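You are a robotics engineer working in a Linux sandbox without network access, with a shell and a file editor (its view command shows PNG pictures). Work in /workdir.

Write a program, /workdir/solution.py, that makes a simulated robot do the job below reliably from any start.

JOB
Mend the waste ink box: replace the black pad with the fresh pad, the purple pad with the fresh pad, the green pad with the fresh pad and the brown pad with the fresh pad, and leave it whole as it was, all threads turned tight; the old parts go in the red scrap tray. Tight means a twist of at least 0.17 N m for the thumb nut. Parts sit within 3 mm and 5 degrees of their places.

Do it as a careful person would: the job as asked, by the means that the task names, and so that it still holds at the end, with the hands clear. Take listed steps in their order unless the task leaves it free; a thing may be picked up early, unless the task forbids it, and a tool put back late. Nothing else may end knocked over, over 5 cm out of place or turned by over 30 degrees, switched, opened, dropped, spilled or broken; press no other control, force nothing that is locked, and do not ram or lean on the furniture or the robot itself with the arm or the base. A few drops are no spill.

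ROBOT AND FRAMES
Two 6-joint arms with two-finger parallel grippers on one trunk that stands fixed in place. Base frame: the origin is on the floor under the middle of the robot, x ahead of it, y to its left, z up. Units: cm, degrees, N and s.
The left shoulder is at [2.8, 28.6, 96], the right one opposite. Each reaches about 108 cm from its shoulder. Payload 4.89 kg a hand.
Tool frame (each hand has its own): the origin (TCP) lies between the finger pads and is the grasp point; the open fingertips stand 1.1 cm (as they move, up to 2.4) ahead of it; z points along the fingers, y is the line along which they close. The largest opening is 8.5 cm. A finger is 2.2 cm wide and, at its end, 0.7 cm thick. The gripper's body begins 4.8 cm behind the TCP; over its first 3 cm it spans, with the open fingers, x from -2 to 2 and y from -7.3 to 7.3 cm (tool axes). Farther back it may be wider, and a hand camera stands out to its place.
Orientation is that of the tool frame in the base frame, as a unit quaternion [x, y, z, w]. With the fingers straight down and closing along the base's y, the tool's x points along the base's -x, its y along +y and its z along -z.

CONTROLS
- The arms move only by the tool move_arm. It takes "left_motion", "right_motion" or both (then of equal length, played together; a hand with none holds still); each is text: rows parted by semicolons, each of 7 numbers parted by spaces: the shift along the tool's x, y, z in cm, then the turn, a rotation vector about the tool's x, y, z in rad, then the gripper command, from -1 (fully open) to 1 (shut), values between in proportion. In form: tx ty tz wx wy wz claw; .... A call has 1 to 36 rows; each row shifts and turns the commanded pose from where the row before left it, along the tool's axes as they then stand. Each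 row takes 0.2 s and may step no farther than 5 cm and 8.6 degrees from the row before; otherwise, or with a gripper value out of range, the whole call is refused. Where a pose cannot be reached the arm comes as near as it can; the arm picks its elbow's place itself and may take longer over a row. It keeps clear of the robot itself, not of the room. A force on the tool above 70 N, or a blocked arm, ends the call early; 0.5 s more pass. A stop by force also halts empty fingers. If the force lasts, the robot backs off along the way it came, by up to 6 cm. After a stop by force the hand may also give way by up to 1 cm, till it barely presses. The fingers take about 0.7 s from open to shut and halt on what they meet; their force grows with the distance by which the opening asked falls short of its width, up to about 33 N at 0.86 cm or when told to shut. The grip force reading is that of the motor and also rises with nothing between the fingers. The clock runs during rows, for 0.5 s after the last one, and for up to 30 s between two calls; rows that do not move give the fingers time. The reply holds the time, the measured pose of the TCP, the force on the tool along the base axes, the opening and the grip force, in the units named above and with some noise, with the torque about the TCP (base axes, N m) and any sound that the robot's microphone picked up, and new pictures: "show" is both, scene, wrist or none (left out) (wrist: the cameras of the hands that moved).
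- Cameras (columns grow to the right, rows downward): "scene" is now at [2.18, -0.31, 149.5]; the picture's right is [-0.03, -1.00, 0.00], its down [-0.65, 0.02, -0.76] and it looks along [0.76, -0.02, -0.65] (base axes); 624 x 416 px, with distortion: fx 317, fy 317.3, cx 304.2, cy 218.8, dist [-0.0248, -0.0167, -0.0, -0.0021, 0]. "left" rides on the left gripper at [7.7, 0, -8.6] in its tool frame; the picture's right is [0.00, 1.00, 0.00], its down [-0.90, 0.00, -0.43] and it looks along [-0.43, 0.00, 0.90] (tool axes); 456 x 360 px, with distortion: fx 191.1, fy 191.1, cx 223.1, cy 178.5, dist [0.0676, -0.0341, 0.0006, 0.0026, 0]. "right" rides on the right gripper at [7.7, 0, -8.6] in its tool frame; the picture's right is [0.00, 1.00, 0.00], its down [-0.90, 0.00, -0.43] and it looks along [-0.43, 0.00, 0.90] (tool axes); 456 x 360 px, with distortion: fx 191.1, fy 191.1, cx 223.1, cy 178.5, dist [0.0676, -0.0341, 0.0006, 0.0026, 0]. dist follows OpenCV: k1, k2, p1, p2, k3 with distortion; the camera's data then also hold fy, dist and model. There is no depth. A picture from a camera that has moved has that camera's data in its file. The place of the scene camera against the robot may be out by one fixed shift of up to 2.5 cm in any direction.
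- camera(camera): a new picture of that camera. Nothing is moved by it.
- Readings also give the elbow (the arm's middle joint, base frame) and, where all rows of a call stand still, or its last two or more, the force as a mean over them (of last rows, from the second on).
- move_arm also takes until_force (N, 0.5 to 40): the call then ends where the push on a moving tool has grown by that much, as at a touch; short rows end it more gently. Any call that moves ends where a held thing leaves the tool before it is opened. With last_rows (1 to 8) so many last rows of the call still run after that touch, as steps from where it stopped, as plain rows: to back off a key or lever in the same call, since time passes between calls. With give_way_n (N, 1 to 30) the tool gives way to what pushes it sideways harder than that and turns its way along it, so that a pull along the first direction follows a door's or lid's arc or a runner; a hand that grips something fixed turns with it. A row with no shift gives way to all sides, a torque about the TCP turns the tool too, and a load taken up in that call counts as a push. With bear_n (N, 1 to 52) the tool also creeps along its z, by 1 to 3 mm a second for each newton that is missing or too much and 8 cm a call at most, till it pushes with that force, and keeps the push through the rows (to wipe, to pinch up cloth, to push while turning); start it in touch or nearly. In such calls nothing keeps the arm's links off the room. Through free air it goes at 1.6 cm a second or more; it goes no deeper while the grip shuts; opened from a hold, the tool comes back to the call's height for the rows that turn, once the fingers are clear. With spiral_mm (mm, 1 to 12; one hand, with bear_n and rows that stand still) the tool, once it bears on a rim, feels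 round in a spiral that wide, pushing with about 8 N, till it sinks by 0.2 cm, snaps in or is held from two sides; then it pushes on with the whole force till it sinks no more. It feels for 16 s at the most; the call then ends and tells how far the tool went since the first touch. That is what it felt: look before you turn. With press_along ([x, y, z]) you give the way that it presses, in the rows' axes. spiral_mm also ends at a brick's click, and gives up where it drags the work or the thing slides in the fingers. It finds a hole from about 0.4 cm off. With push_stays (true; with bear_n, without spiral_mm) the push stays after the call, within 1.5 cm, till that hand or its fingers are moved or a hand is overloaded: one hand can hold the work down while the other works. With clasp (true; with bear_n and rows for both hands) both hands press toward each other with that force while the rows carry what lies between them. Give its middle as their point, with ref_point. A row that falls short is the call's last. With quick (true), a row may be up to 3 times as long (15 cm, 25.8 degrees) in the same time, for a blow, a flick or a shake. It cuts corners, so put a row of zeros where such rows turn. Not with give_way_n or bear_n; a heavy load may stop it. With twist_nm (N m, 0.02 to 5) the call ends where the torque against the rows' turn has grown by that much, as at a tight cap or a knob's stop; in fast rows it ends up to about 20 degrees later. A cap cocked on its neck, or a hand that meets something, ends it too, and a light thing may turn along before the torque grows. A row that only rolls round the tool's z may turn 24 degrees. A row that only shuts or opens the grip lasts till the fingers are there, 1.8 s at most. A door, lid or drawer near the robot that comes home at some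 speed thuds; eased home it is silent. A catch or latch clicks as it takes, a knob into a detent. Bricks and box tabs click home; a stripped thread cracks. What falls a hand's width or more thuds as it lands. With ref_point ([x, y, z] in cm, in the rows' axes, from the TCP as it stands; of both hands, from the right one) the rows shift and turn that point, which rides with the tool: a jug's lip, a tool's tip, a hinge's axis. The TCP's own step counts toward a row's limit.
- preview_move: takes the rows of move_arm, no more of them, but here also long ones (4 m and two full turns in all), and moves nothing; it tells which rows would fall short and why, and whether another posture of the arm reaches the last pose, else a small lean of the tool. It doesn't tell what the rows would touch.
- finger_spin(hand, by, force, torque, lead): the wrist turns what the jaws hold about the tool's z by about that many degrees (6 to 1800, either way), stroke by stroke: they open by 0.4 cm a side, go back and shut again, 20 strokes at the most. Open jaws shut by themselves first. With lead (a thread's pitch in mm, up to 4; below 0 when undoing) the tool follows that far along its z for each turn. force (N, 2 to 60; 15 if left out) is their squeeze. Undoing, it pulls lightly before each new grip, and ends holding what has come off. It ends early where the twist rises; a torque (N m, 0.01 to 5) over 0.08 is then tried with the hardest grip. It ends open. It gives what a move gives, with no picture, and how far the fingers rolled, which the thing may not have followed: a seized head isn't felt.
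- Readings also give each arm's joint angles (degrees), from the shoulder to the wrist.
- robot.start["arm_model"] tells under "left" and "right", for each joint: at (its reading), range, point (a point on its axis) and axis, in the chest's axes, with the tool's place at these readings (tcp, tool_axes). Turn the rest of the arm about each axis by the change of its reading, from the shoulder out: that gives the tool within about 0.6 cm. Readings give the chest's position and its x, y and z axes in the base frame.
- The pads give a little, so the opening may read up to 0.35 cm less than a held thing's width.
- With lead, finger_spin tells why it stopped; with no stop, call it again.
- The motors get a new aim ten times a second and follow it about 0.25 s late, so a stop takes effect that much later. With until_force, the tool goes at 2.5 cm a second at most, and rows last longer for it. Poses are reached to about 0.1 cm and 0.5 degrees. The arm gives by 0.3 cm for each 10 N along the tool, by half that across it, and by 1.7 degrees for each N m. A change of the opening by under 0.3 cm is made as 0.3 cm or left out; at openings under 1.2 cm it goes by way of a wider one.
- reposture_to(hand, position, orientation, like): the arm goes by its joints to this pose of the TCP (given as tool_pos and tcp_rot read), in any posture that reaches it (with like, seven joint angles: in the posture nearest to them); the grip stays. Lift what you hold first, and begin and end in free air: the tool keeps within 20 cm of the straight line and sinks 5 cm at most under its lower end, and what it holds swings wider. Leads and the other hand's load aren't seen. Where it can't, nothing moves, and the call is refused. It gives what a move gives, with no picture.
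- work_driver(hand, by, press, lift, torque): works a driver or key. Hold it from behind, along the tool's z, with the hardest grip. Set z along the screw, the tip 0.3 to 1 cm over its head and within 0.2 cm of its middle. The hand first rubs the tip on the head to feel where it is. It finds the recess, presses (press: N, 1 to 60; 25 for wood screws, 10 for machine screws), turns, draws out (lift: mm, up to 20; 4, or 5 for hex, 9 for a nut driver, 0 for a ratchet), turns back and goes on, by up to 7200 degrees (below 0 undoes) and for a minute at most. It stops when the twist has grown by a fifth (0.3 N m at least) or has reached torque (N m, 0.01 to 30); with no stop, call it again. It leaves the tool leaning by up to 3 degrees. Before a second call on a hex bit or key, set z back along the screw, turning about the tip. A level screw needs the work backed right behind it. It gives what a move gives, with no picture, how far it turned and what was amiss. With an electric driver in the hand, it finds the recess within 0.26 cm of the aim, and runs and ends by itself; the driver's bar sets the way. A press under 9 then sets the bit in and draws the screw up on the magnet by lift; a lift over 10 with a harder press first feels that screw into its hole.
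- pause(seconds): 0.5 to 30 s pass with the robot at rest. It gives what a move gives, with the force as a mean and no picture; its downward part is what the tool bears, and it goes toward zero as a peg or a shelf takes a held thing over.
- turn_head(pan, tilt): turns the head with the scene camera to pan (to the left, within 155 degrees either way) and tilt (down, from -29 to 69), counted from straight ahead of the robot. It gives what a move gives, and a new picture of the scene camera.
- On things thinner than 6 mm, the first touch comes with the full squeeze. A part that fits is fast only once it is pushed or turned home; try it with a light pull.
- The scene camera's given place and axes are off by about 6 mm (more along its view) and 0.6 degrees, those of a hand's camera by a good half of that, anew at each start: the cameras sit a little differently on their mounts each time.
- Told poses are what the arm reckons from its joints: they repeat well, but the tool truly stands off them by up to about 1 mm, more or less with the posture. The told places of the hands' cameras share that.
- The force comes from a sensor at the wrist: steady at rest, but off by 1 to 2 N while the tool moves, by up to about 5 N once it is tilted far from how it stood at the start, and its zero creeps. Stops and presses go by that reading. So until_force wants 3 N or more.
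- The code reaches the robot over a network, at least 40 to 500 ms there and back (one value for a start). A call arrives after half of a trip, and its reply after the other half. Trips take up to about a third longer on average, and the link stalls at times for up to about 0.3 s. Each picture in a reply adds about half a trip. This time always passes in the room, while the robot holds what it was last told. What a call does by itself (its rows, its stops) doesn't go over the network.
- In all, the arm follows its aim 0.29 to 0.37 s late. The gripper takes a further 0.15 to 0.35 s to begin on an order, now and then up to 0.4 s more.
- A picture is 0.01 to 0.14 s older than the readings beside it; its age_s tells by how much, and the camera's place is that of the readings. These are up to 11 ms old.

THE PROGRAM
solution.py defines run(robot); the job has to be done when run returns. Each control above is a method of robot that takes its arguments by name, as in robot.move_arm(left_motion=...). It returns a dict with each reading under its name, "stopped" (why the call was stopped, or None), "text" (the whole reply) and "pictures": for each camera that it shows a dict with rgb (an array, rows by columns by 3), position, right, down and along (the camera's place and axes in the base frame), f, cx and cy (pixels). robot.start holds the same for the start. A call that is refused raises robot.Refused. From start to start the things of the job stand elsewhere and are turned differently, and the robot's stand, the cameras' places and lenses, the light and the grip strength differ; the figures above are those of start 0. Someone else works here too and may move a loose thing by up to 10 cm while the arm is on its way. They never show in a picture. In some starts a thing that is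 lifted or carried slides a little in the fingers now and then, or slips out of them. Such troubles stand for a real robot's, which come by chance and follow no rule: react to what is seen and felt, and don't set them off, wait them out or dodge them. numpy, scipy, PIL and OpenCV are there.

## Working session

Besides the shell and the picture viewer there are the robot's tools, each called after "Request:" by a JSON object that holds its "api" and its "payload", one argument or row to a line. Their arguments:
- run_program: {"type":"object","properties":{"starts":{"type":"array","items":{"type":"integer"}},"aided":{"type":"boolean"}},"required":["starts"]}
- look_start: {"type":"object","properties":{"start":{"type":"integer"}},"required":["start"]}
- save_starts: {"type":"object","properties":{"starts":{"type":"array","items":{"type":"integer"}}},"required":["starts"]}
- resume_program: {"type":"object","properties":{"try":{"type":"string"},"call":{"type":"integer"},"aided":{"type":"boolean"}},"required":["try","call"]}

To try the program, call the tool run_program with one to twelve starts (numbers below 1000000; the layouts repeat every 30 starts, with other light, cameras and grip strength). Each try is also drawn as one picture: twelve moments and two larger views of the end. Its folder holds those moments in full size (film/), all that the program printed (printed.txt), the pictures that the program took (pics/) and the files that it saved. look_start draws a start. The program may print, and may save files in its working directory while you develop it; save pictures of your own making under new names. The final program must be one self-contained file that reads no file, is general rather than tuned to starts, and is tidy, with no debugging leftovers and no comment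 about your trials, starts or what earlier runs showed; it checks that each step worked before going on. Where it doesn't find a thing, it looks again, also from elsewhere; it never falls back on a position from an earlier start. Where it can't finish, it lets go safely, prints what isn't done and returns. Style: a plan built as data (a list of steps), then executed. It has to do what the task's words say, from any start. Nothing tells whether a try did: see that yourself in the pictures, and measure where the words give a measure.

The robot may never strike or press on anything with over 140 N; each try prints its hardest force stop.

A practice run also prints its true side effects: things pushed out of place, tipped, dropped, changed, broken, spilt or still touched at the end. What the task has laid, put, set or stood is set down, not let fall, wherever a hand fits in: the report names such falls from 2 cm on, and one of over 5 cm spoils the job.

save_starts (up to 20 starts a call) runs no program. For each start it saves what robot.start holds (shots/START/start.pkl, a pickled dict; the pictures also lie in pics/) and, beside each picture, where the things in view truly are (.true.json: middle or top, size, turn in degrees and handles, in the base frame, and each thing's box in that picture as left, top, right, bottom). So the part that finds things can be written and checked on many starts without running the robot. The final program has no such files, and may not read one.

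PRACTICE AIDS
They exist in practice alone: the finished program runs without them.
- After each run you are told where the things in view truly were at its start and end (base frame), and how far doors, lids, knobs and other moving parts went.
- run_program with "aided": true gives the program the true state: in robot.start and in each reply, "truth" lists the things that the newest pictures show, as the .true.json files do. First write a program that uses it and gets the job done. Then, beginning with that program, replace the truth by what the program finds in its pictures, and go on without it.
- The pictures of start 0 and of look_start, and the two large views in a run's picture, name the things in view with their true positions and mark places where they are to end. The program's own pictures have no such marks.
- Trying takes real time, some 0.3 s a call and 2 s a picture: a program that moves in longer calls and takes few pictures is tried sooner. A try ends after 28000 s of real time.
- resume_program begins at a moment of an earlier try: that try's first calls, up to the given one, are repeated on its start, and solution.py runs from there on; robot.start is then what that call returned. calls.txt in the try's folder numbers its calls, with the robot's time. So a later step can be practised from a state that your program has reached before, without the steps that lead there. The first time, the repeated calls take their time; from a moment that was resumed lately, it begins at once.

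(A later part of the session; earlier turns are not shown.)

```bash
cd /workdir && wc -l src/*.py && cat src/a_geom.py src/b_shapes.py
```

```text
  113 src/a_geom.py
  114 src/b_shapes.py
  217 src/c_vision.py
  187 src/d_things.py
   37 src/e_calib.py
  112 src/f_arm.py
  231 src/g_bench.py
  114 src/g_watch.py
  405 src/h_job.py
   35 src/i_plan.py
 1565 total
"""Mends the waste ink box: nut and cover off, four pads exchanged, cover and nut on again."""

import itertools
from collections import namedtuple
from dataclasses import dataclass
from functools import lru_cache

import cv2
import numpy as np
from scipy.optimize import least_squares
from scipy.spatial.transform import Rotation

# ------------------------------------------------------------------ geometry
# Poses are 4 x 4 matrices (or stacks of them); lengths in cm, angles in degrees.

UP = np.array([0.0, 0.0, 1.0])
FINGERS_DOWN = np.diag([-1.0, 1.0, -1.0, 1.0])


def shift(x=0.0, y=0.0, z=0.0):
    x, y, z = np.broadcast_arrays(x, y, z)
    pose = np.tile(np.eye(4), x.shape + (1, 1))
    pose[..., :3, 3] = np.stack([x, y, z], -1)
    return pose


def turn(axis, degrees):
    """A turn about axis 0, 1 or 2."""
    angle = np.radians(np.asarray(degrees, float))
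    pose = np.tile(np.eye(4), angle.shape + (1, 1))
    i, j = (axis + 1) % 3, (axis + 2) % 3
    pose[..., i, i] = pose[..., j, j] = np.cos(angle)
    pose[..., j, i] = np.sin(angle)
    pose[..., i, j] = -np.sin(angle)
    return pose


def nudge(six):
    """The pose given by a shift and a rotation vector in radians."""
    pose = shift(*six[:3])
    pose[:3, :3] = cv2.Rodrigues(np.array(six[3:], float))[0]
    return pose


def inverse(pose):
    back = np.array(pose, float)
    back[..., :3, :3] = np.swapaxes(pose[..., :3, :3], -1, -2)
    back[..., :3, 3] = -np.einsum("...ij,...j->...i", back[..., :3, :3], pose[..., :3, 3])
    return back


def carry(pose, points):
    """Points (n x 3) of the pose's frame, in the frame that the pose is given in."""
    return points @ np.swapaxes(pose[..., :3, :3], -1, -2) + pose[..., None, :3, 3]


def place_of(pose):
    return pose[..., :3, 3]


def raised(pose, height):
    return shift(z=height) @ pose


def gap(a, b):
    return np.linalg.norm(place_of(a) - place_of(b), axis=-1)


def angle_between(a, b):
    trace = np.einsum("...ij,...ij->...", a[..., :3, :3], b[..., :3, :3])
    return np.degrees(np.arccos(np.clip((trace - 1) / 2, -1, 1)))


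def tool_pose(point, yaw=0.0, tilt=0.0):
    """Fingers down at a point, turned by yaw, then leant away from the camera's side by tilt."""
    return shift(*np.moveaxis(np.asarray(point, float), -1, 0)) @ turn(2, yaw) @ turn(1, -np.asarray(tilt)) @ FINGERS_DOWN


def yaw_of(tool):
    """The tool's turn about the vertical, whatever its lean."""
    m = tool @ FINGERS_DOWN
    return np.degrees(np.arctan2(m[..., 1, 0] - m[..., 0, 1], m[..., 0, 0] + m[..., 1, 1]))


def blend(start, end, shares):
    """Tool poses on the way from start to end; the yaw never wraps round behind the wrist."""
    shares = np.asarray(shares, float)[:, None]
    yaws = np.array([yaw_of(start), yaw_of(end)])
    leans = Rotation.from_matrix((np.stack([start, end]) @ FINGERS_DOWN @ turn(2, -yaws))[:, :3, :3]).as_rotvec()
    poses = shift(*(place_of(start) * (1 - shares) + place_of(end) * shares).T)
    poses[:, :3, :3] = Rotation.from_rotvec(leans[0] * (1 - shares) + leans[1] * shares).as_matrix()
    return poses @ turn(2, yaws[0] + (yaws[1] - yaws[0]) * shares[:, 0]) @ FINGERS_DOWN


def line(start, end, stride, degrees=8.0):
    """Evenly spaced tool poses after start, up to end."""
    swing = max(abs(yaw_of(end) - yaw_of(start)), angle_between(start, end))
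    count = max(1, int(np.ceil(max(gap(start, end) / stride, swing / degrees))))
    while True:
        poses = blend(start, end, np.arange(count + 1) / count)
        if angle_between(poses[:-1], poses[1:]).max() <= degrees + 0.01:
            return poses[1:]
        count += 1


def ramp(value, low, high):
    return np.clip((value - low) / (high - low), 0.0, 1.0)


def grid(*axes):
    """All combinations of the values, one flat array for each axis."""
    return [a.ravel() for a in np.meshgrid(*axes, indexing="ij")]

# -------------------------------------------------------------------- shapes

class Block:
    """A solid block that is in the way of sight, and of hands, which keep a margin from it."""

    def __init__(self, pose, size, margin=0.15):
        self.back, self.half, self.margin = inverse(pose), np.asarray(size, float) / 2, margin
        extent = np.abs(pose[:3, :3]) @ self.half
        self.low, self.high = place_of(pose) - extent, place_of(pose) + extent

    def distance(self, points):
        over = np.abs(points @ self.back[:3, :3].T + self.back[:3, 3]) - self.half
        return np.linalg.norm(np.maximum(over, 0), axis=-1) + np.minimum(over.max(-1), 0)

    def hides(self, eye, points):
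        """Whether the block lies between the eye and each point."""
        start = self.back[:3, :3] @ eye + self.back[:3, 3]
        way = (points - eye) @ self.back[:3, :3].T + 1e-9
        near, far = (-self.half - start) / way, (self.half - start) / way
        enter, leave = np.minimum(near, far).max(-1), np.maximum(near, far).min(-1)
        return (enter < leave) & (enter > 0) & (enter < 1 - 0.15 / np.linalg.norm(way, axis=-1))


def room(points, blocks, enough=3.0):
    """For each set of points (sets x points x 3), the least room beyond the blocks' margins."""
    least = np.full(len(points), enough)
    low, high = points.min(0) - enough, points.max(0) + enough
    for block in blocks:
        near = ((low < block.high) & (high > block.low)).all(1)
        if near.any():
            least = np.minimum(least, block.distance(points[:, near]).min(1) - block.margin)
    return least


def skin(low, high, spacing):
    """Points on the surface of a block given by two opposite corners."""
    axes = [np.linspace(a, b, max(2, int(np.ceil(abs(b - a) / spacing)) + 1)) for a, b in zip(low, high)]
    points = np.stack(grid(*axes), -1)
    return points[(np.isclose(points, low) | np.isclose(points, high)).any(1)]


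class Shape:
    """What a thing looks like: points on its edges, with the faces that meet there, and on its faces."""

    def __init__(self, size, edges, faces):
        self.size = np.array(size, float)
        self.points, self.along, self.side_a, self.side_b = (np.array(part, float) for part in zip(*edges))
        self.spots, self.normals = (np.array(part, float) for part in zip(*faces))

    def edges(self):
        return self.points, self.along, self.side_a, self.side_b


def ring(radius, height, count, rim):
    """Edge points of a circle on an end face: its rim, or a hole in it."""
    face = UP * np.sign(height)
    for angle in np.arange(count) * 2 * np.pi / count:
        out = np.array([np.cos(angle), np.sin(angle), 0.0])
        yield out * radius + UP * height, np.cross(UP, out), face, out if rim else face


def cuboid(size, spacing, corner=0.3, hole=None):
    half, axes, edges, faces = np.array(size) / 2, np.eye(3), [], []
    for i, j, k in ((0, 1, 2), (1, 2, 0), (2, 0, 1)):
        reach = half[i] - min(corner, half[i] / 3)
        for a, b, t in itertools.product((-1, 1), (-1, 1), np.linspace(-reach, reach, max(2, round(size[i] / spacing)))):
            edges.append((axes[i] * t + (a * axes[j] + b * axes[k]) * half, axes[i], a * axes[j], b * axes[k]))
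        for a, u, v in itertools.product((-1, 1), (-0.7, -0.25, 0.25, 0.7), (-0.7, 0.0, 0.7)):
            faces.append(((a * axes[k] + u * axes[i] + v * axes[j]) * half, a * axes[k]))
    if hole:
        edges += ring(hole, half[2], 8, rim=False)
    return Shape(size, edges, faces)


def disc(size, count, hole):
    radius, half = size[0] / 2, size[2] / 2
    edges = [edge for z in (-half, half) for edge in (*ring(radius, z, count, True), *ring(hole, z, count // 3, False))]
    faces = [(point, face) for z in (-half, half) for point, _, face, _ in ring(0.65 * radius, z, 8, False)]
    faces += [(point - UP * half, out) for point, _, _, out in ring(radius, half, 12, True)]
    return Shape(size, edges, faces)


# ----------------------------------------------------------------- the hand
# Sizes in the tool's frame.

WIDEST = 8.5
FINGER_HALF = 1.1


def fingertip(opening):
    """How far the fingertips stand ahead of the TCP: they swing on links of 5.68 cm."""
    return np.sqrt(5.68 ** 2 - (opening / 2 - 0.55) ** 2) - 3.21


def hand_parts(opening):
    """Opposite corners of the blocks that make up the fingers and the palm."""
    tip, inner = fingertip(opening), opening / 2
    parts = [((-0.9, -4.0, -7.8), (0.9, 4.0, -4.8))]
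    for side in (-1, 1):
        parts += [((-FINGER_HALF, side * inner, tip - 3.8), (FINGER_HALF, side * (inner + 0.75), tip)),
                  ((-1.3, side * inner, tip - 5.5), (1.3, side * (inner + 1.9), tip - 3.5)),
                  ((-1.8, side * inner, -7.8), (1.8, side * (inner / 3 + 5.9), tip - 5.5))]
    return parts


@lru_cache(maxsize=None)
def hand_skin(*openings):
    """Points on the fingers at these openings, and on the palm, the wrist and the camera."""
    points = [skin(low, high, 0.8 if high[0] == FINGER_HALF else 2.2) for opening in openings for low, high in hand_parts(opening)]
    points.append(skin((6.2, -1.6, -10.8), (9.8, 1.6, -7.6), 1.8))
    points += [[point for point, *_ in ring(4.8, z, 10, False)] for z in (-8.0, -11.0, -15.0, -20.0)]
    return np.unique(np.vstack(points), axis=0)
```

```bash
cd /workdir && cat src/c_vision.py
```

```text
# -------------------------------------------------------------------- vision

def sample(image, pixels):
    """The image's values at pixels of any shape, interpolated."""
    flat = np.ascontiguousarray(pixels, np.float32).reshape(-1, 2)
    count = len(flat)
    rows = np.resize(flat, (count // 4096 + 1, min(count + 1, 4096), 2))
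    values = cv2.remap(image, rows, None, cv2.INTER_LINEAR, borderMode=cv2.BORDER_REPLICATE)
    return values.reshape((-1,) + image.shape[2:])[:count].reshape(pixels.shape[:-1] + image.shape[2:])


class Mount:
    """What carries a camera: where the box stands by its readings, and how the camera sits off its told place."""

    def __init__(self):
        self.frame, self.fix = np.eye(4), np.eye(4)


class View:
    """A picture, with its camera's place and the fingers that hide part of it."""

    def __init__(self, picture, mount, tool=None, opening=WIDEST):
        self.told = shift(*picture["position"])
        self.told[:3, :3] = np.stack([picture["right"], picture["down"], picture["along"]], 1)
        self.mount = mount
        self.focal = np.array([picture["f"], picture.get("fy", picture["f"])])
        self.centre = np.array([picture["cx"], picture["cy"]])
        self.lens = np.array(picture.get("dist", np.zeros(5)), float)
        self.rgb = cv2.GaussianBlur(np.asarray(picture["rgb"], np.float32), (0, 0), 0.7)
        self.extent = np.array(self.rgb.shape[1::-1])
        self.grey, self.tints = np.full(3, np.median(self.rgb)), {}
        dx, dy = (cv2.Sobel(self.rgb, cv2.CV_32F, a, b, scale=1 / 8) for a, b in ((1, 0), (0, 1)))
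        self.slope_x, self.slope_y = dx, dy
        xx, xy, yy = (dx * dx).mean(2), (dx * dy).mean(2), (dy * dy).mean(2)
        self.grain = max(0.5, float(np.sqrt(np.percentile(xx + yy, 40))))
        self.lines = np.dstack([xx - yy, 2 * xy]) / (xx + yy + (1.0 + 1.5 * self.grain) ** 2)[..., None]
        self.clear = np.ones(self.rgb.shape[:2], np.float32)
        self.clear[:3] = self.clear[-3:] = self.clear[:, :3] = self.clear[:, -3:] = 0
        if tool is not None:
            for low, high in hand_parts(opening):
                outline = self.project(carry(inverse(self.pose) @ tool, skin(low, high, 1.0)))
                outline = outline[outline[:, 0] > -999]
                if len(outline) > 2:
                    cv2.fillConvexPoly(self.clear, cv2.convexHull(outline.round().astype(np.int32)), 0)
            self.clear = cv2.erode(self.clear, np.ones((5, 5)))

    @property
    def pose(self):
        return inverse(self.mount.frame) @ self.told @ self.mount.fix

    def project(self, points):
        """Pixels of points in the camera's frame; far outside for what the lens doesn't take in."""
        k1, k2, p1, p2, k3 = self.lens
        depth = np.maximum(points[..., 2], 1e-3)
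        x, y = points[..., 0] / depth, points[..., 1] / depth
        r2 = np.minimum(x * x + y * y, 99.0)
        gain = 1 + r2 * (k1 + r2 * (k2 + r2 * k3))
        bent = np.stack([x * gain + 2 * p1 * x * y + p2 * (r2 + 2 * x * x),
                         y * gain + 2 * p2 * x * y + p1 * (r2 + 2 * y * y)], -1)
        taken = r2 < 1.25 * ((self.extent / 2 / self.focal) ** 2).sum()
        return np.where(taken[..., None], bent * self.focal + self.centre, -1000.0)

    def pixels(self, points):
        back = inverse(self.pose)
        return self.project(points @ back[:3, :3].T + back[:3, 3])

    def shows(self, points, blocks=()):
        """Whether points lie in the picture, with neither fingers nor blocks before them."""
        seen = sample(self.clear, self.pixels(points)) > 0.9
        for block in blocks:
            seen &= ~block.hides(place_of(self.pose), points)
        return seen

    def balance(self, points):
        """Takes the colour at these points, on the grey board, as the measure for all others."""
        colours = sample(self.rgb, self.pixels(points))[self.shows(points)]
        dull = colours[np.ptp(colours, axis=1) < 0.3 * colours.max(1) + 4]
        if len(dull) > 10:
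            self.grey = np.median(dull, 0) + 1

    def tint(self, colour):
        """Two maps from 0 to 1: how well each pixel shows the named colour, and whether it lies next to it."""
        if colour not in self.tints:
            shade = max(1.0, 0.42 * np.percentile(self.rgb, 95) / self.grey.mean())     # a board in shadow is no measure for black
            grey = self.grey * (shade if colour == "black" else 1.0)
            shown = COLOURS[colour](*np.moveaxis(np.log((self.rgb + 6) / (grey + 6)), -1, 0)).astype(np.float32)
            self.tints[colour] = shown, ramp(cv2.dilate(cv2.blur(shown, (2, 2)), np.ones((5, 5))), 0.05, 0.4)
        return self.tints[colour]

    def likeness(self, colour, pixels):
        return sample(self.tint(colour)[0], pixels)

    def adjoins(self, colour, pixels):
        return 0.3 + 0.7 * sample(self.tint(colour)[1], pixels)

    def facing_edges(self, shape, poses, blocks):
        """Edge points of the shape at these poses, their directions, and whether they are turned to the camera and in view."""
        turned = np.swapaxes(poses[..., :3, :3], -1, -2)
        points = carry(poses, shape.points)
        sight = carry(inverse(poses), place_of(self.pose)[None]) - shape.points
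        facing = np.maximum((sight * shape.side_a).sum(-1), (sight * shape.side_b).sum(-1)) > 0
        return points, shape.along @ turned, facing, facing & self.shows(points, blocks)

    def across(self, points, along):
        """Pixels of edge points, and the unit vectors across the edges in the picture."""
        pixels = self.pixels(points)
        run = self.pixels(points + 0.05 * along) - pixels
        return pixels, np.stack([-run[..., 1], run[..., 0]], -1) / (np.linalg.norm(run, axis=-1, keepdims=True) + 1e-9)

    def outline_match(self, shape, colour, poses, blocks=()):
        """For each pose, how well the picture's lines run along the shape's edges."""
        points, along, facing, seen = self.facing_edges(shape, poses, blocks)
        pixels, normal = self.across(points, along)
        lines = sample(self.lines, pixels)
        agree = lines[..., 0] * (normal[..., 0] ** 2 - normal[..., 1] ** 2) + lines[..., 1] * 2 * normal.prod(-1)
        return (agree * self.adjoins(colour, pixels) * seen).sum(-1) / (0.6 * seen.sum(-1) + 0.4 * facing.sum(-1) + 1e-9)

    def colour_match(self, shape, colour, poses, blocks=()):
        """For each pose, how well the faces in view show the colour; those on top count most."""
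        points = carry(poses, shape.spots)
        normals = shape.normals @ np.swapaxes(poses[..., :3, :3], -1, -2)
        sight = place_of(self.pose) - points
        weight = np.maximum((sight * normals).sum(-1) / np.linalg.norm(sight, axis=-1), 0)
        weight = weight * self.shows(points, blocks) * (0.3 + np.maximum(normals[..., 2], 0))
        return (weight * self.likeness(colour, self.pixels(points))).sum(-1) / (weight.sum(-1) + 1e-3)

    def nearest_edges(self, pixels, normal, reach):
        """How far along the normals the picture's edges lie, and how surely (0 where there is none)."""
        steps = np.arange(-reach - 1.0, reach + 1.01, 0.25)
        run = np.stack([normal[:, 1], -normal[:, 0]], -1)
        at = (pixels[:, None, None] + steps[:, None, None] * normal[:, None, None]
              + np.array([-1.3, 0.0, 1.3])[:, None] * run[:, None, None])
        slope = (sample(self.slope_x, at) * normal[:, 0, None, None, None]
                 + sample(self.slope_y, at) * normal[:, 1, None, None, None]).mean(2)
        strength = cv2.GaussianBlur(np.sqrt((slope ** 2).mean(-1)), (9, 1), 1.6)
        before, here, after = strength[:, :-2], strength[:, 1:-1], strength[:, 2:]
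        sure = here ** 2 / (here ** 2 + (0.8 + 1.2 * self.grain) ** 2)
        merit = (sure * here ** 0.3 * np.exp(-(steps[1:-1] / reach) ** 2)
                 * (here >= before) * (here > after) * (np.abs(steps[1:-1]) <= reach))
        pick = np.arange(len(pixels)), merit.argmax(1)
        bend = np.minimum(before[pick] - 2 * here[pick] + after[pick], -1e-6)
        offset = steps[1:-1][pick[1]] + 0.25 * np.clip(0.5 * (before[pick] - after[pick]) / bend, -0.5, 0.5)
        return offset, sure[pick] * (merit[pick] > 0)

    def merit(self, shape, colour, pose, blocks=()):
        """How well the picture bears a pose out, from 0 to 1: edges in all directions, with the colour beside and between them."""
        points, along, facing, seen = self.facing_edges(shape, pose, blocks)
        if seen.sum() < 8:
            return 0.0
        pixels, normal = self.across(points[seen], along[seen])
        offset, sure = self.nearest_edges(pixels, normal, 1.5)
        met = sure * np.exp(-(offset / 1.1) ** 2) * self.adjoins(colour, pixels)
        worst = np.linalg.eigvals(np.linalg.solve(normal.T @ normal + np.eye(2), normal.T @ (met[:, None] * normal))).real.min()
        hue = self.colour_match(shape, colour, pose, blocks)
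        return (met.mean() + worst) / 2 * (0.4 + 0.6 * ramp(hue, 0.05, 0.5)) * (0.5 + 0.5 * ramp(seen.sum() / facing.sum(), 0.15, 0.6))


# Each takes the logarithms of red, green and blue against those of the board.
COLOURS = {
    "white": lambda r, g, b: ramp(g, -0.15, 0.4) * ramp(r - g, 0.35, 0.2) * ramp(g - b, 0.55, 0.35) * ramp(b - r, 0.25, 0.1),
    "blue": lambda r, g, b: ramp(b - r, 0.2, 0.5),
    "yellow": lambda r, g, b: ramp(g - b, 0.3, 0.6) * ramp(r - g, -0.25, -0.05) * ramp(r - g, 0.8, 0.6),
    "red": lambda r, g, b: ramp(r - g - np.abs(g - b), 0.15, 0.45),
    "black": lambda r, g, b: ramp(g, -0.15, -0.45) * ramp(np.abs(r - g) + np.abs(b - g), 0.4, 0.2),
    "purple": lambda r, g, b: ramp(np.minimum(r, b) - g, 0.1, 0.3),
    "green": lambda r, g, b: ramp(g - np.maximum(r, b), 0.08, 0.25),
    "brown": lambda r, g, b: ramp(r - g, 0.15, 0.3) * ramp(g - b, 0.1, 0.25) * ramp(r - g, 0.85, 0.6),
}


def fit_edges(scene, doubt, reaches, first=None):
    """Finds the numbers that lay shapes best on the edges in pictures.

    scene(numbers) lists (view, shape, pose, blocks); doubt is each number's likely distance from 0.
    Returns the numbers and the share of the edges in view that were met."""
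    numbers = np.zeros(len(doubt)) if first is None else first
    met = 0.0
    for reach in reaches:
        aims = []
        for view, shape, pose, blocks in scene(numbers):
            points, along, _, seen = view.facing_edges(shape, pose, blocks)
            pixels, normal = view.across(points[seen], along[seen])
            offset, sure = view.nearest_edges(pixels, normal, reach) if seen.any() else (np.zeros(0), np.zeros(0))
            aims.append((shape.points[seen], pixels + offset[:, None] * normal, normal, sure))

        def misses(trial):
            return np.concatenate([((view.pixels(carry(pose, points)) - edge) * normal).sum(-1)
                                   for (view, _, pose, _), (points, edge, normal, _) in zip(scene(trial), aims)])

        sure = np.concatenate([aim[3] for aim in aims])
        if len(sure) < 8:
            return numbers, 0.0
        miss = misses(numbers)
        slopes = np.stack([(misses(numbers + step) - miss) / step.sum() for step in np.diag(doubt) * 0.01], 1)
        change = np.zeros(len(doubt))
        for width in (reach, reach / 2, reach / 3, reach / 4):
            weight = sure / (1 + ((miss + slopes @ change) / width) ** 2) / 0.8 ** 2
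            change = -np.linalg.solve(slopes.T @ (weight[:, None] * slopes) + np.diag(1 / np.square(doubt)),
                                      slopes.T @ (weight * miss) + numbers / np.square(doubt))
        numbers = numbers + change
        met = float((sure * np.exp(-((miss + slopes @ change) / 0.9) ** 2)).mean())
    return numbers, met


def settle(view, shape, pose, doubt, blocks=(), frame=None):
    """Refines a pose from a picture. doubt is in cm and degrees along the frame's axes, about the thing's middle."""
    pivot = np.eye(4) if frame is None else frame.copy()
    pivot[:3, 3] = place_of(pose)
    rest = inverse(pivot) @ pose
    doubt = np.array(doubt) * np.repeat([1.0, np.pi / 180], 3)
    free = np.eye(6)[:, doubt > 0]

    def scene(numbers):
        return [(view, shape, pivot @ nudge(free @ numbers) @ rest, blocks)]

    return scene(fit_edges(scene, doubt[doubt > 0], (4.0, 3.0, 2.0, 1.5))[0])[0][2]
```

```bash
cd /workdir && cat src/d_things.py src/e_calib.py
```

```text
# ------------------------------------------------------------------- the kit
# Work is done in the box's frame: its origin lies on the board under the stud, x points away from
# the robot and y along the box.

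BENCH_HEIGHT = 74.6                      # a first guess for the board's face; it is measured by touch
BOARD_LOW, BOARD_HIGH = np.array([-15.5, -30.5]), np.array([8.5, 30.5])
RIM_HEIGHT = 2.6
STUD_TOP = 6.1
TRAY_FLOOR = 0.4
BAYS = shift(0, [-5.35, -2.2, 2.2, 5.35], 2.3)
COVER_SEAT = shift(0, 0, 3.65)
NUT_SEAT = shift(0, 0, 5.4)
PITCH = 0.1
THREAD_START = 0.65                      # how far above its seat the nut meets the thread
UPRIGHT, ON_FLANK, ON_END = np.eye(4), turn(0, 90), turn(1, 90)
HALF_TURNS = np.array([UPRIGHT, turn(2, 180), turn(0, 180), turn(1, 180)])
LIES = np.concatenate([turn(0, [0, 90, 180, 270]), turn(1, [90, 270])])

BOARD = Block(shift(0, 0, -5), (200, 200, 10))
BACKDROP = [Block(shift(9.2, 0, 0) @ turn(1, 15.6) @ shift(10, 0, 0), (20, 200, 200), 0.8),     # the leaning leaflet
            Block(shift(23, -60, 0), (20, 82, 80), 0.5), Block(shift(23, 63, 0), (20, 82, 80), 0.5)]
FITTINGS = [Block(shift(0, 0, RIM_HEIGHT / 2), (5.8, 14, RIM_HEIGHT)),
            Block(shift(0, 0, 0.45), (8.8, 17.4, 0.9)),
            Block(shift(0, 0, STUD_TOP / 2), (0.5, 0.5, STUD_TOP), 0.1),
            *[Block(shift(x, 0, 0.45), (0.5, 62, 0.9)) for x in (BOARD_LOW[0] - 0.25, BOARD_HIGH[0] + 0.25)],
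            *[Block(shift(-3.5, y, 0.45), (25, 0.5, 0.9)) for y in (BOARD_LOW[1] - 0.25, BOARD_HIGH[1] + 0.25)]]


def board_points(spacing):
    return np.stack(grid(*[np.arange(low, high, spacing) for low, high in zip(BOARD_LOW, BOARD_HIGH)], [0.0]), -1)


class Kind:
    """A sort of thing, with its size and looks.

    rests, leans, seats: how it can lie flat, how propped against something, and where in the box.
    twins: the turns that leave it the same.
    bites, squeeze: how far down its sides the fingers reach, and by how much they shut under its width.
    slack: how far above a seat the hand may be stopped though the thing is in it, having slid in the fingers."""

    def __init__(self, size, shape, spacing, rests=(UPRIGHT,), leans=(), seats=(), twins=(UPRIGHT,), bites=(), squeeze=0.6, slack=0.0):
        self.size, self.rests, self.leans, self.seats, self.twins = np.array(size), rests, leans, seats, np.array(twins)
        self.bites, self.squeeze, self.slack = bites, squeeze, slack
        self.fine, self.coarse = shape(size, spacing), shape(size, 2.5 * spacing)
        self.skin = skin(-self.size / 2, self.size / 2, 0.85)

    def height(self, pose):
        return np.abs(pose[..., 2, :3]) @ self.size


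SLANTS = np.arange(15.0, 76.0, 15.0)
PAD = Kind((5.0, 2.5, 3.8), cuboid, 0.35, (UPRIGHT, ON_FLANK, ON_END), [*turn(0, SLANTS), *turn(1, SLANTS), *turn(0, SLANTS) @ ON_END],
           BAYS, HALF_TURNS, bites=(2.1, 1.35), squeeze=1.2, slack=1.4)
COVER = Kind((5.8, 14.0, 2.1), lambda size, spacing: cuboid(size, spacing, 0.5, hole=0.36), 0.5,
             leans=[*turn(0, [8, 16, 24]), *turn(1, [10, 20, 30, 40])], seats=[COVER_SEAT], bites=(1.7,), slack=0.9)
NUT = Kind((2.4, 2.4, 1.4), lambda size, spacing: disc(size, round(13 / spacing ** 0.5), hole=0.28), 0.3, (UPRIGHT, ON_FLANK),
           turn(0, SLANTS), raised(NUT_SEAT, np.array([0.0, THREAD_START, 1.4])),
           [turn(2, yaw) @ flip for flip in HALF_TURNS[::2] for yaw in range(0, 360, 30)], bites=(1.13,), slack=0.4)
TRAY = Kind((19.0, 15.0, 2.8), cuboid, 1.0)


@dataclass(eq=False)
class Thing:
    name: str
    kind: Kind
    colour: str
    pose: np.ndarray = None              # where it was last known to be
    lost: bool = True
    sought: bool = False                 # lost lately, and not yet looked for everywhere
    held: bool = False
    stuck: bool = False                  # an old pad that no hand has lifted from its bay

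    def lose(self):
        self.lost = self.sought = not self.stuck

    def find(self, pose):
        """Takes a sighting over: of two poses that look the same the one nearer to the last known, and the seat if it is in one."""
        if self.pose is not None:
            pose = pose @ HALF_TURNS[angle_between(pose @ HALF_TURNS[:2], self.pose).argmin()]
        self.pose, self.lost, self.sought = pose, False, False
        for seat in filter(self.sits, self.kind.seats):
            self.pose = seat @ self.kind.twins[angle_between(pose, seat @ self.kind.twins).argmin()]

    def in_box(self):
        return not self.lost and not self.held and (np.abs(place_of(self.pose)[:2]) < (2.0, 6.5)).all()

    def sits(self, seat):
        """Whether the thing is in the seat; the walls of a seat leave less play than a picture does."""
        return (not self.lost and not self.held and gap(self.pose, seat) < 0.4
                and angle_between(self.pose, seat @ self.kind.twins).min() < 5.0)

    def underside(self):
        return self.pose[2, 3] - self.kind.height(self.pose) / 2

    def lie(self):
        """The turn that has the same side up as the thing."""
        return LIES[(LIES[:, 2, :3] @ self.pose[2, :3]).argmax()]

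    def blocks(self):
        if self.kind is not TRAY:
            return [Block(self.pose, self.kind.size, 0.1 if self.in_box() else 0.3)]
        length, width, height = TRAY.size
        return [Block(self.pose @ shift(z=(TRAY_FLOOR - height) / 2), (length, width, TRAY_FLOOR), 0.1),
                *[Block(self.pose @ shift(x=side * (length - 0.9) / 2), (0.9, width, height), 0.3) for side in (-1, 1)],
                *[Block(self.pose @ shift(y=side * (width - 0.9) / 2), (length, 0.9, height), 0.3) for side in (-1, 1)]]


# ------------------------------------------------------------ finding things

def best_apart(poses, scores, count, apart):
    """The best poses, leaving out near copies of better ones."""
    chosen, scores = [], np.array(scores, float)
    while len(chosen) < count and len(scores) and scores.max() > -np.inf:
        best = poses[scores.argmax()]
        chosen.append(best)
        alike = np.abs((poses[:, :3, :3] * best[:3, :3]).sum(1)).min(1) > 0.9
        scores[alike & (gap(poses, best) < apart)] = -np.inf
    return chosen


def judge(view, kind, colour, pose, doubt, blocks=(), frame=None):
    """Refines a pose and tells, from 0 to 1, how well the picture bears it out."""
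    pose = settle(view, kind.fine, pose, doubt, blocks, frame)
    return view.merit(kind.fine, colour, pose, blocks), pose


def resting_poses(view, kind, colour, floor, rests, yaws, blocks=()):
    """The poses in which a thing could rest on these floor points, as far as the picture shows its colour there."""
    poses = []
    around = np.array([[1, 0, 0], [-1, 0, 0], [0, 1, 0], [0, -1, 0]]) * kind.size[:2].min() * 0.3
    for rest in rests:
        height = kind.height(rest)
        tops = floor[:, None] + UP * height * 0.9 + around
        shown = (view.likeness(colour, view.pixels(tops)) * view.shows(tops, blocks)).mean(1)
        spots = floor[shown > 0.24] + UP * height / 2
        turns = turn(2, [0.0] if kind is NUT and rest is UPRIGHT else yaws) @ rest
        poses.append((shift(*spots.T)[:, None] @ turns).reshape(-1, 4, 4))
    return np.concatenate(poses)


def sightings(view, kind, colour, poses, doubt, blocks=(), count=1, frame=None):
    """Tries the poses on a picture and refines the likeliest. Returns (merit, pose), the best first."""
    if not len(poses):
        return []
    batches = np.array_split(poses, len(poses) // 4000 + 1)
    rough = np.concatenate([view.outline_match(kind.coarse, colour, batch) for batch in batches])
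    poses = poses[np.argsort(-rough)[:800 * count]]
    scores = view.outline_match(kind.coarse, colour, poses, blocks) + 0.4 * view.colour_match(kind.coarse, colour, poses, blocks)
    found = [judge(view, kind, colour, pose, doubt, blocks, frame) for pose in best_apart(poses, scores, 2 + 4 * count, 0.8)]
    return sorted(found, key=lambda sighting: -sighting[0])


def tray_match(view, poses, blocks=()):
    """For each pose and each side of the tray: how well red lies just within the rim and not just outside it, and the share in view."""
    sides = turn(2, [0, 90, 180, 270]) @ shift(x=TRAY.size[[0, 1, 0, 1]] / 2, z=TRAY.size[2] / 2)
    along, off = grid(np.linspace(-5.5, 5.5, 8), [0.3, 0.7, 1.4])
    within, outside, below = (carry(poses[..., None, :, :] @ sides, np.stack(np.broadcast_arrays(x, along, z), -1))
                              for x, z in ((-off, -0.2), (off, -0.2), (off, -TRAY.size[2])))
    red = [view.likeness("red", view.pixels(points)) for points in (within, outside, below)]
    seen = view.shows(within, blocks) & view.shows(outside, blocks) & view.shows(below, blocks)
    return (red[0] * (1 - np.minimum(red[1], red[2])) * seen).sum(-1) / (seen.sum(-1) + 1e-9), seen.mean(-1)


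def tray_sighting(view, blocks):
    """The tray's pose, if the picture shows all four of its sides; else None."""
    poses = (shift(*(board_points(1.5) + UP * TRAY.size[2] / 2).T)[:, None] @ turn(2, np.arange(-90, 90, 10))).reshape(-1, 4, 4)
    for step in (0.6, 0.3, 0.12, 0.0):
        match, seen = tray_match(view, poses, blocks if step < 0.6 else ())
        best = (match * ramp(seen, 0.0, 0.3)).sum(-1).argmax()
        x, y, yaw = grid(*[np.arange(-3, 4) * step] * 3)
        pose, poses = poses[best], poses[best] @ shift(x, y) @ turn(2, 5 * yaw)
    return pose if match[best].min() > 0.55 and seen[best].min() > 0.3 else None


def box_guesses(view):
    """Rough frames for the shut box from the head's picture, the likeliest first."""
    frames = shift(*grid(np.arange(40.0, 105.0, 0.4), np.arange(-50.0, 50.0, 0.4), [BENCH_HEIGHT]))
    tops = carry(frames, np.array([[0, -3.5, 4.7], [0, 3.5, 4.7]]))
    frames = frames[(view.shows(tops) * view.likeness("blue", view.pixels(tops))).min(1) > 0.4]
    frames = (frames[:, None] @ turn(2, np.arange(-30.0, 31.0, 10.0))).reshape(-1, 4, 4)
    if not len(frames):
        return []
    covers = frames @ COVER_SEAT
    scores = (view.outline_match(COVER.coarse, "blue", covers) + view.colour_match(COVER.coarse, "blue", covers)
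              + 0.5 * view.colour_match(NUT.coarse, "yellow", frames @ NUT_SEAT))
    return best_apart(frames[scores > 1.15], scores[scores > 1.15], 2, 8.0)


def calibrate(views, mount, height_known):
    """Finds together the box's frame and how the camera truly sits on the hand, from views of the shut box.

    Both go into the mount. Returns the share of the edges that were met."""
    doubt = np.array([2, 2, 1e-3 if height_known else 1, 0.05, 0.1, 0.1, 0.5, 0.5, 0.7, 0.007, 0.007, 0.007])
    corners, guess = skin(-COVER.size / 2, COVER.size / 2, 99), mount.frame

    def adopt(numbers):
        mount.frame, mount.fix = guess @ nudge([*numbers[:3], 0, 0, numbers[3]]), nudge(numbers[6:])
        return shift(*numbers[4:6]) @ COVER_SEAT

    # First each view by itself, as the camera may be off by more than edges can be followed.
    seen = []
    for view in views:
        frames = shift(*grid(*[np.arange(-1.8, 1.81, 0.3)] * 3))
        scores = (view.outline_match(COVER.coarse, "blue", frames @ COVER_SEAT)
                  + view.outline_match(NUT.coarse, "yellow", frames @ NUT_SEAT))
        _, pose = max((judge(view, COVER, "blue", frame @ COVER_SEAT, (0.5, 0.5, 0.5, 0.5, 0.5, 3))
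                       for frame in best_apart(frames, scores, 4, 0.5)), key=lambda sighting: sighting[0])
        seen.append(carry(inverse(view.pose) @ pose, corners))

    def gaps(numbers):
        cover = adopt(numbers)
        misses = [(carry(inverse(view.pose) @ cover, corners) - points) / 0.3 for view, points in zip(views, seen)]
        return np.concatenate([np.ravel(misses), numbers / doubt])

    def scene(numbers):
        cover = adopt(numbers)
        return ([(view, COVER.fine, cover, [Block(NUT_SEAT, NUT.size + 0.2)]) for view in views]
                + [(view, NUT.fine, NUT_SEAT, []) for view in views])

    first = least_squares(gaps, np.zeros(len(doubt)), x_scale=doubt, loss="soft_l1").x
    numbers, met = fit_edges(scene, doubt, (3.0, 2.0, 1.5, 1.5), first)
    adopt(numbers)
    return met
```

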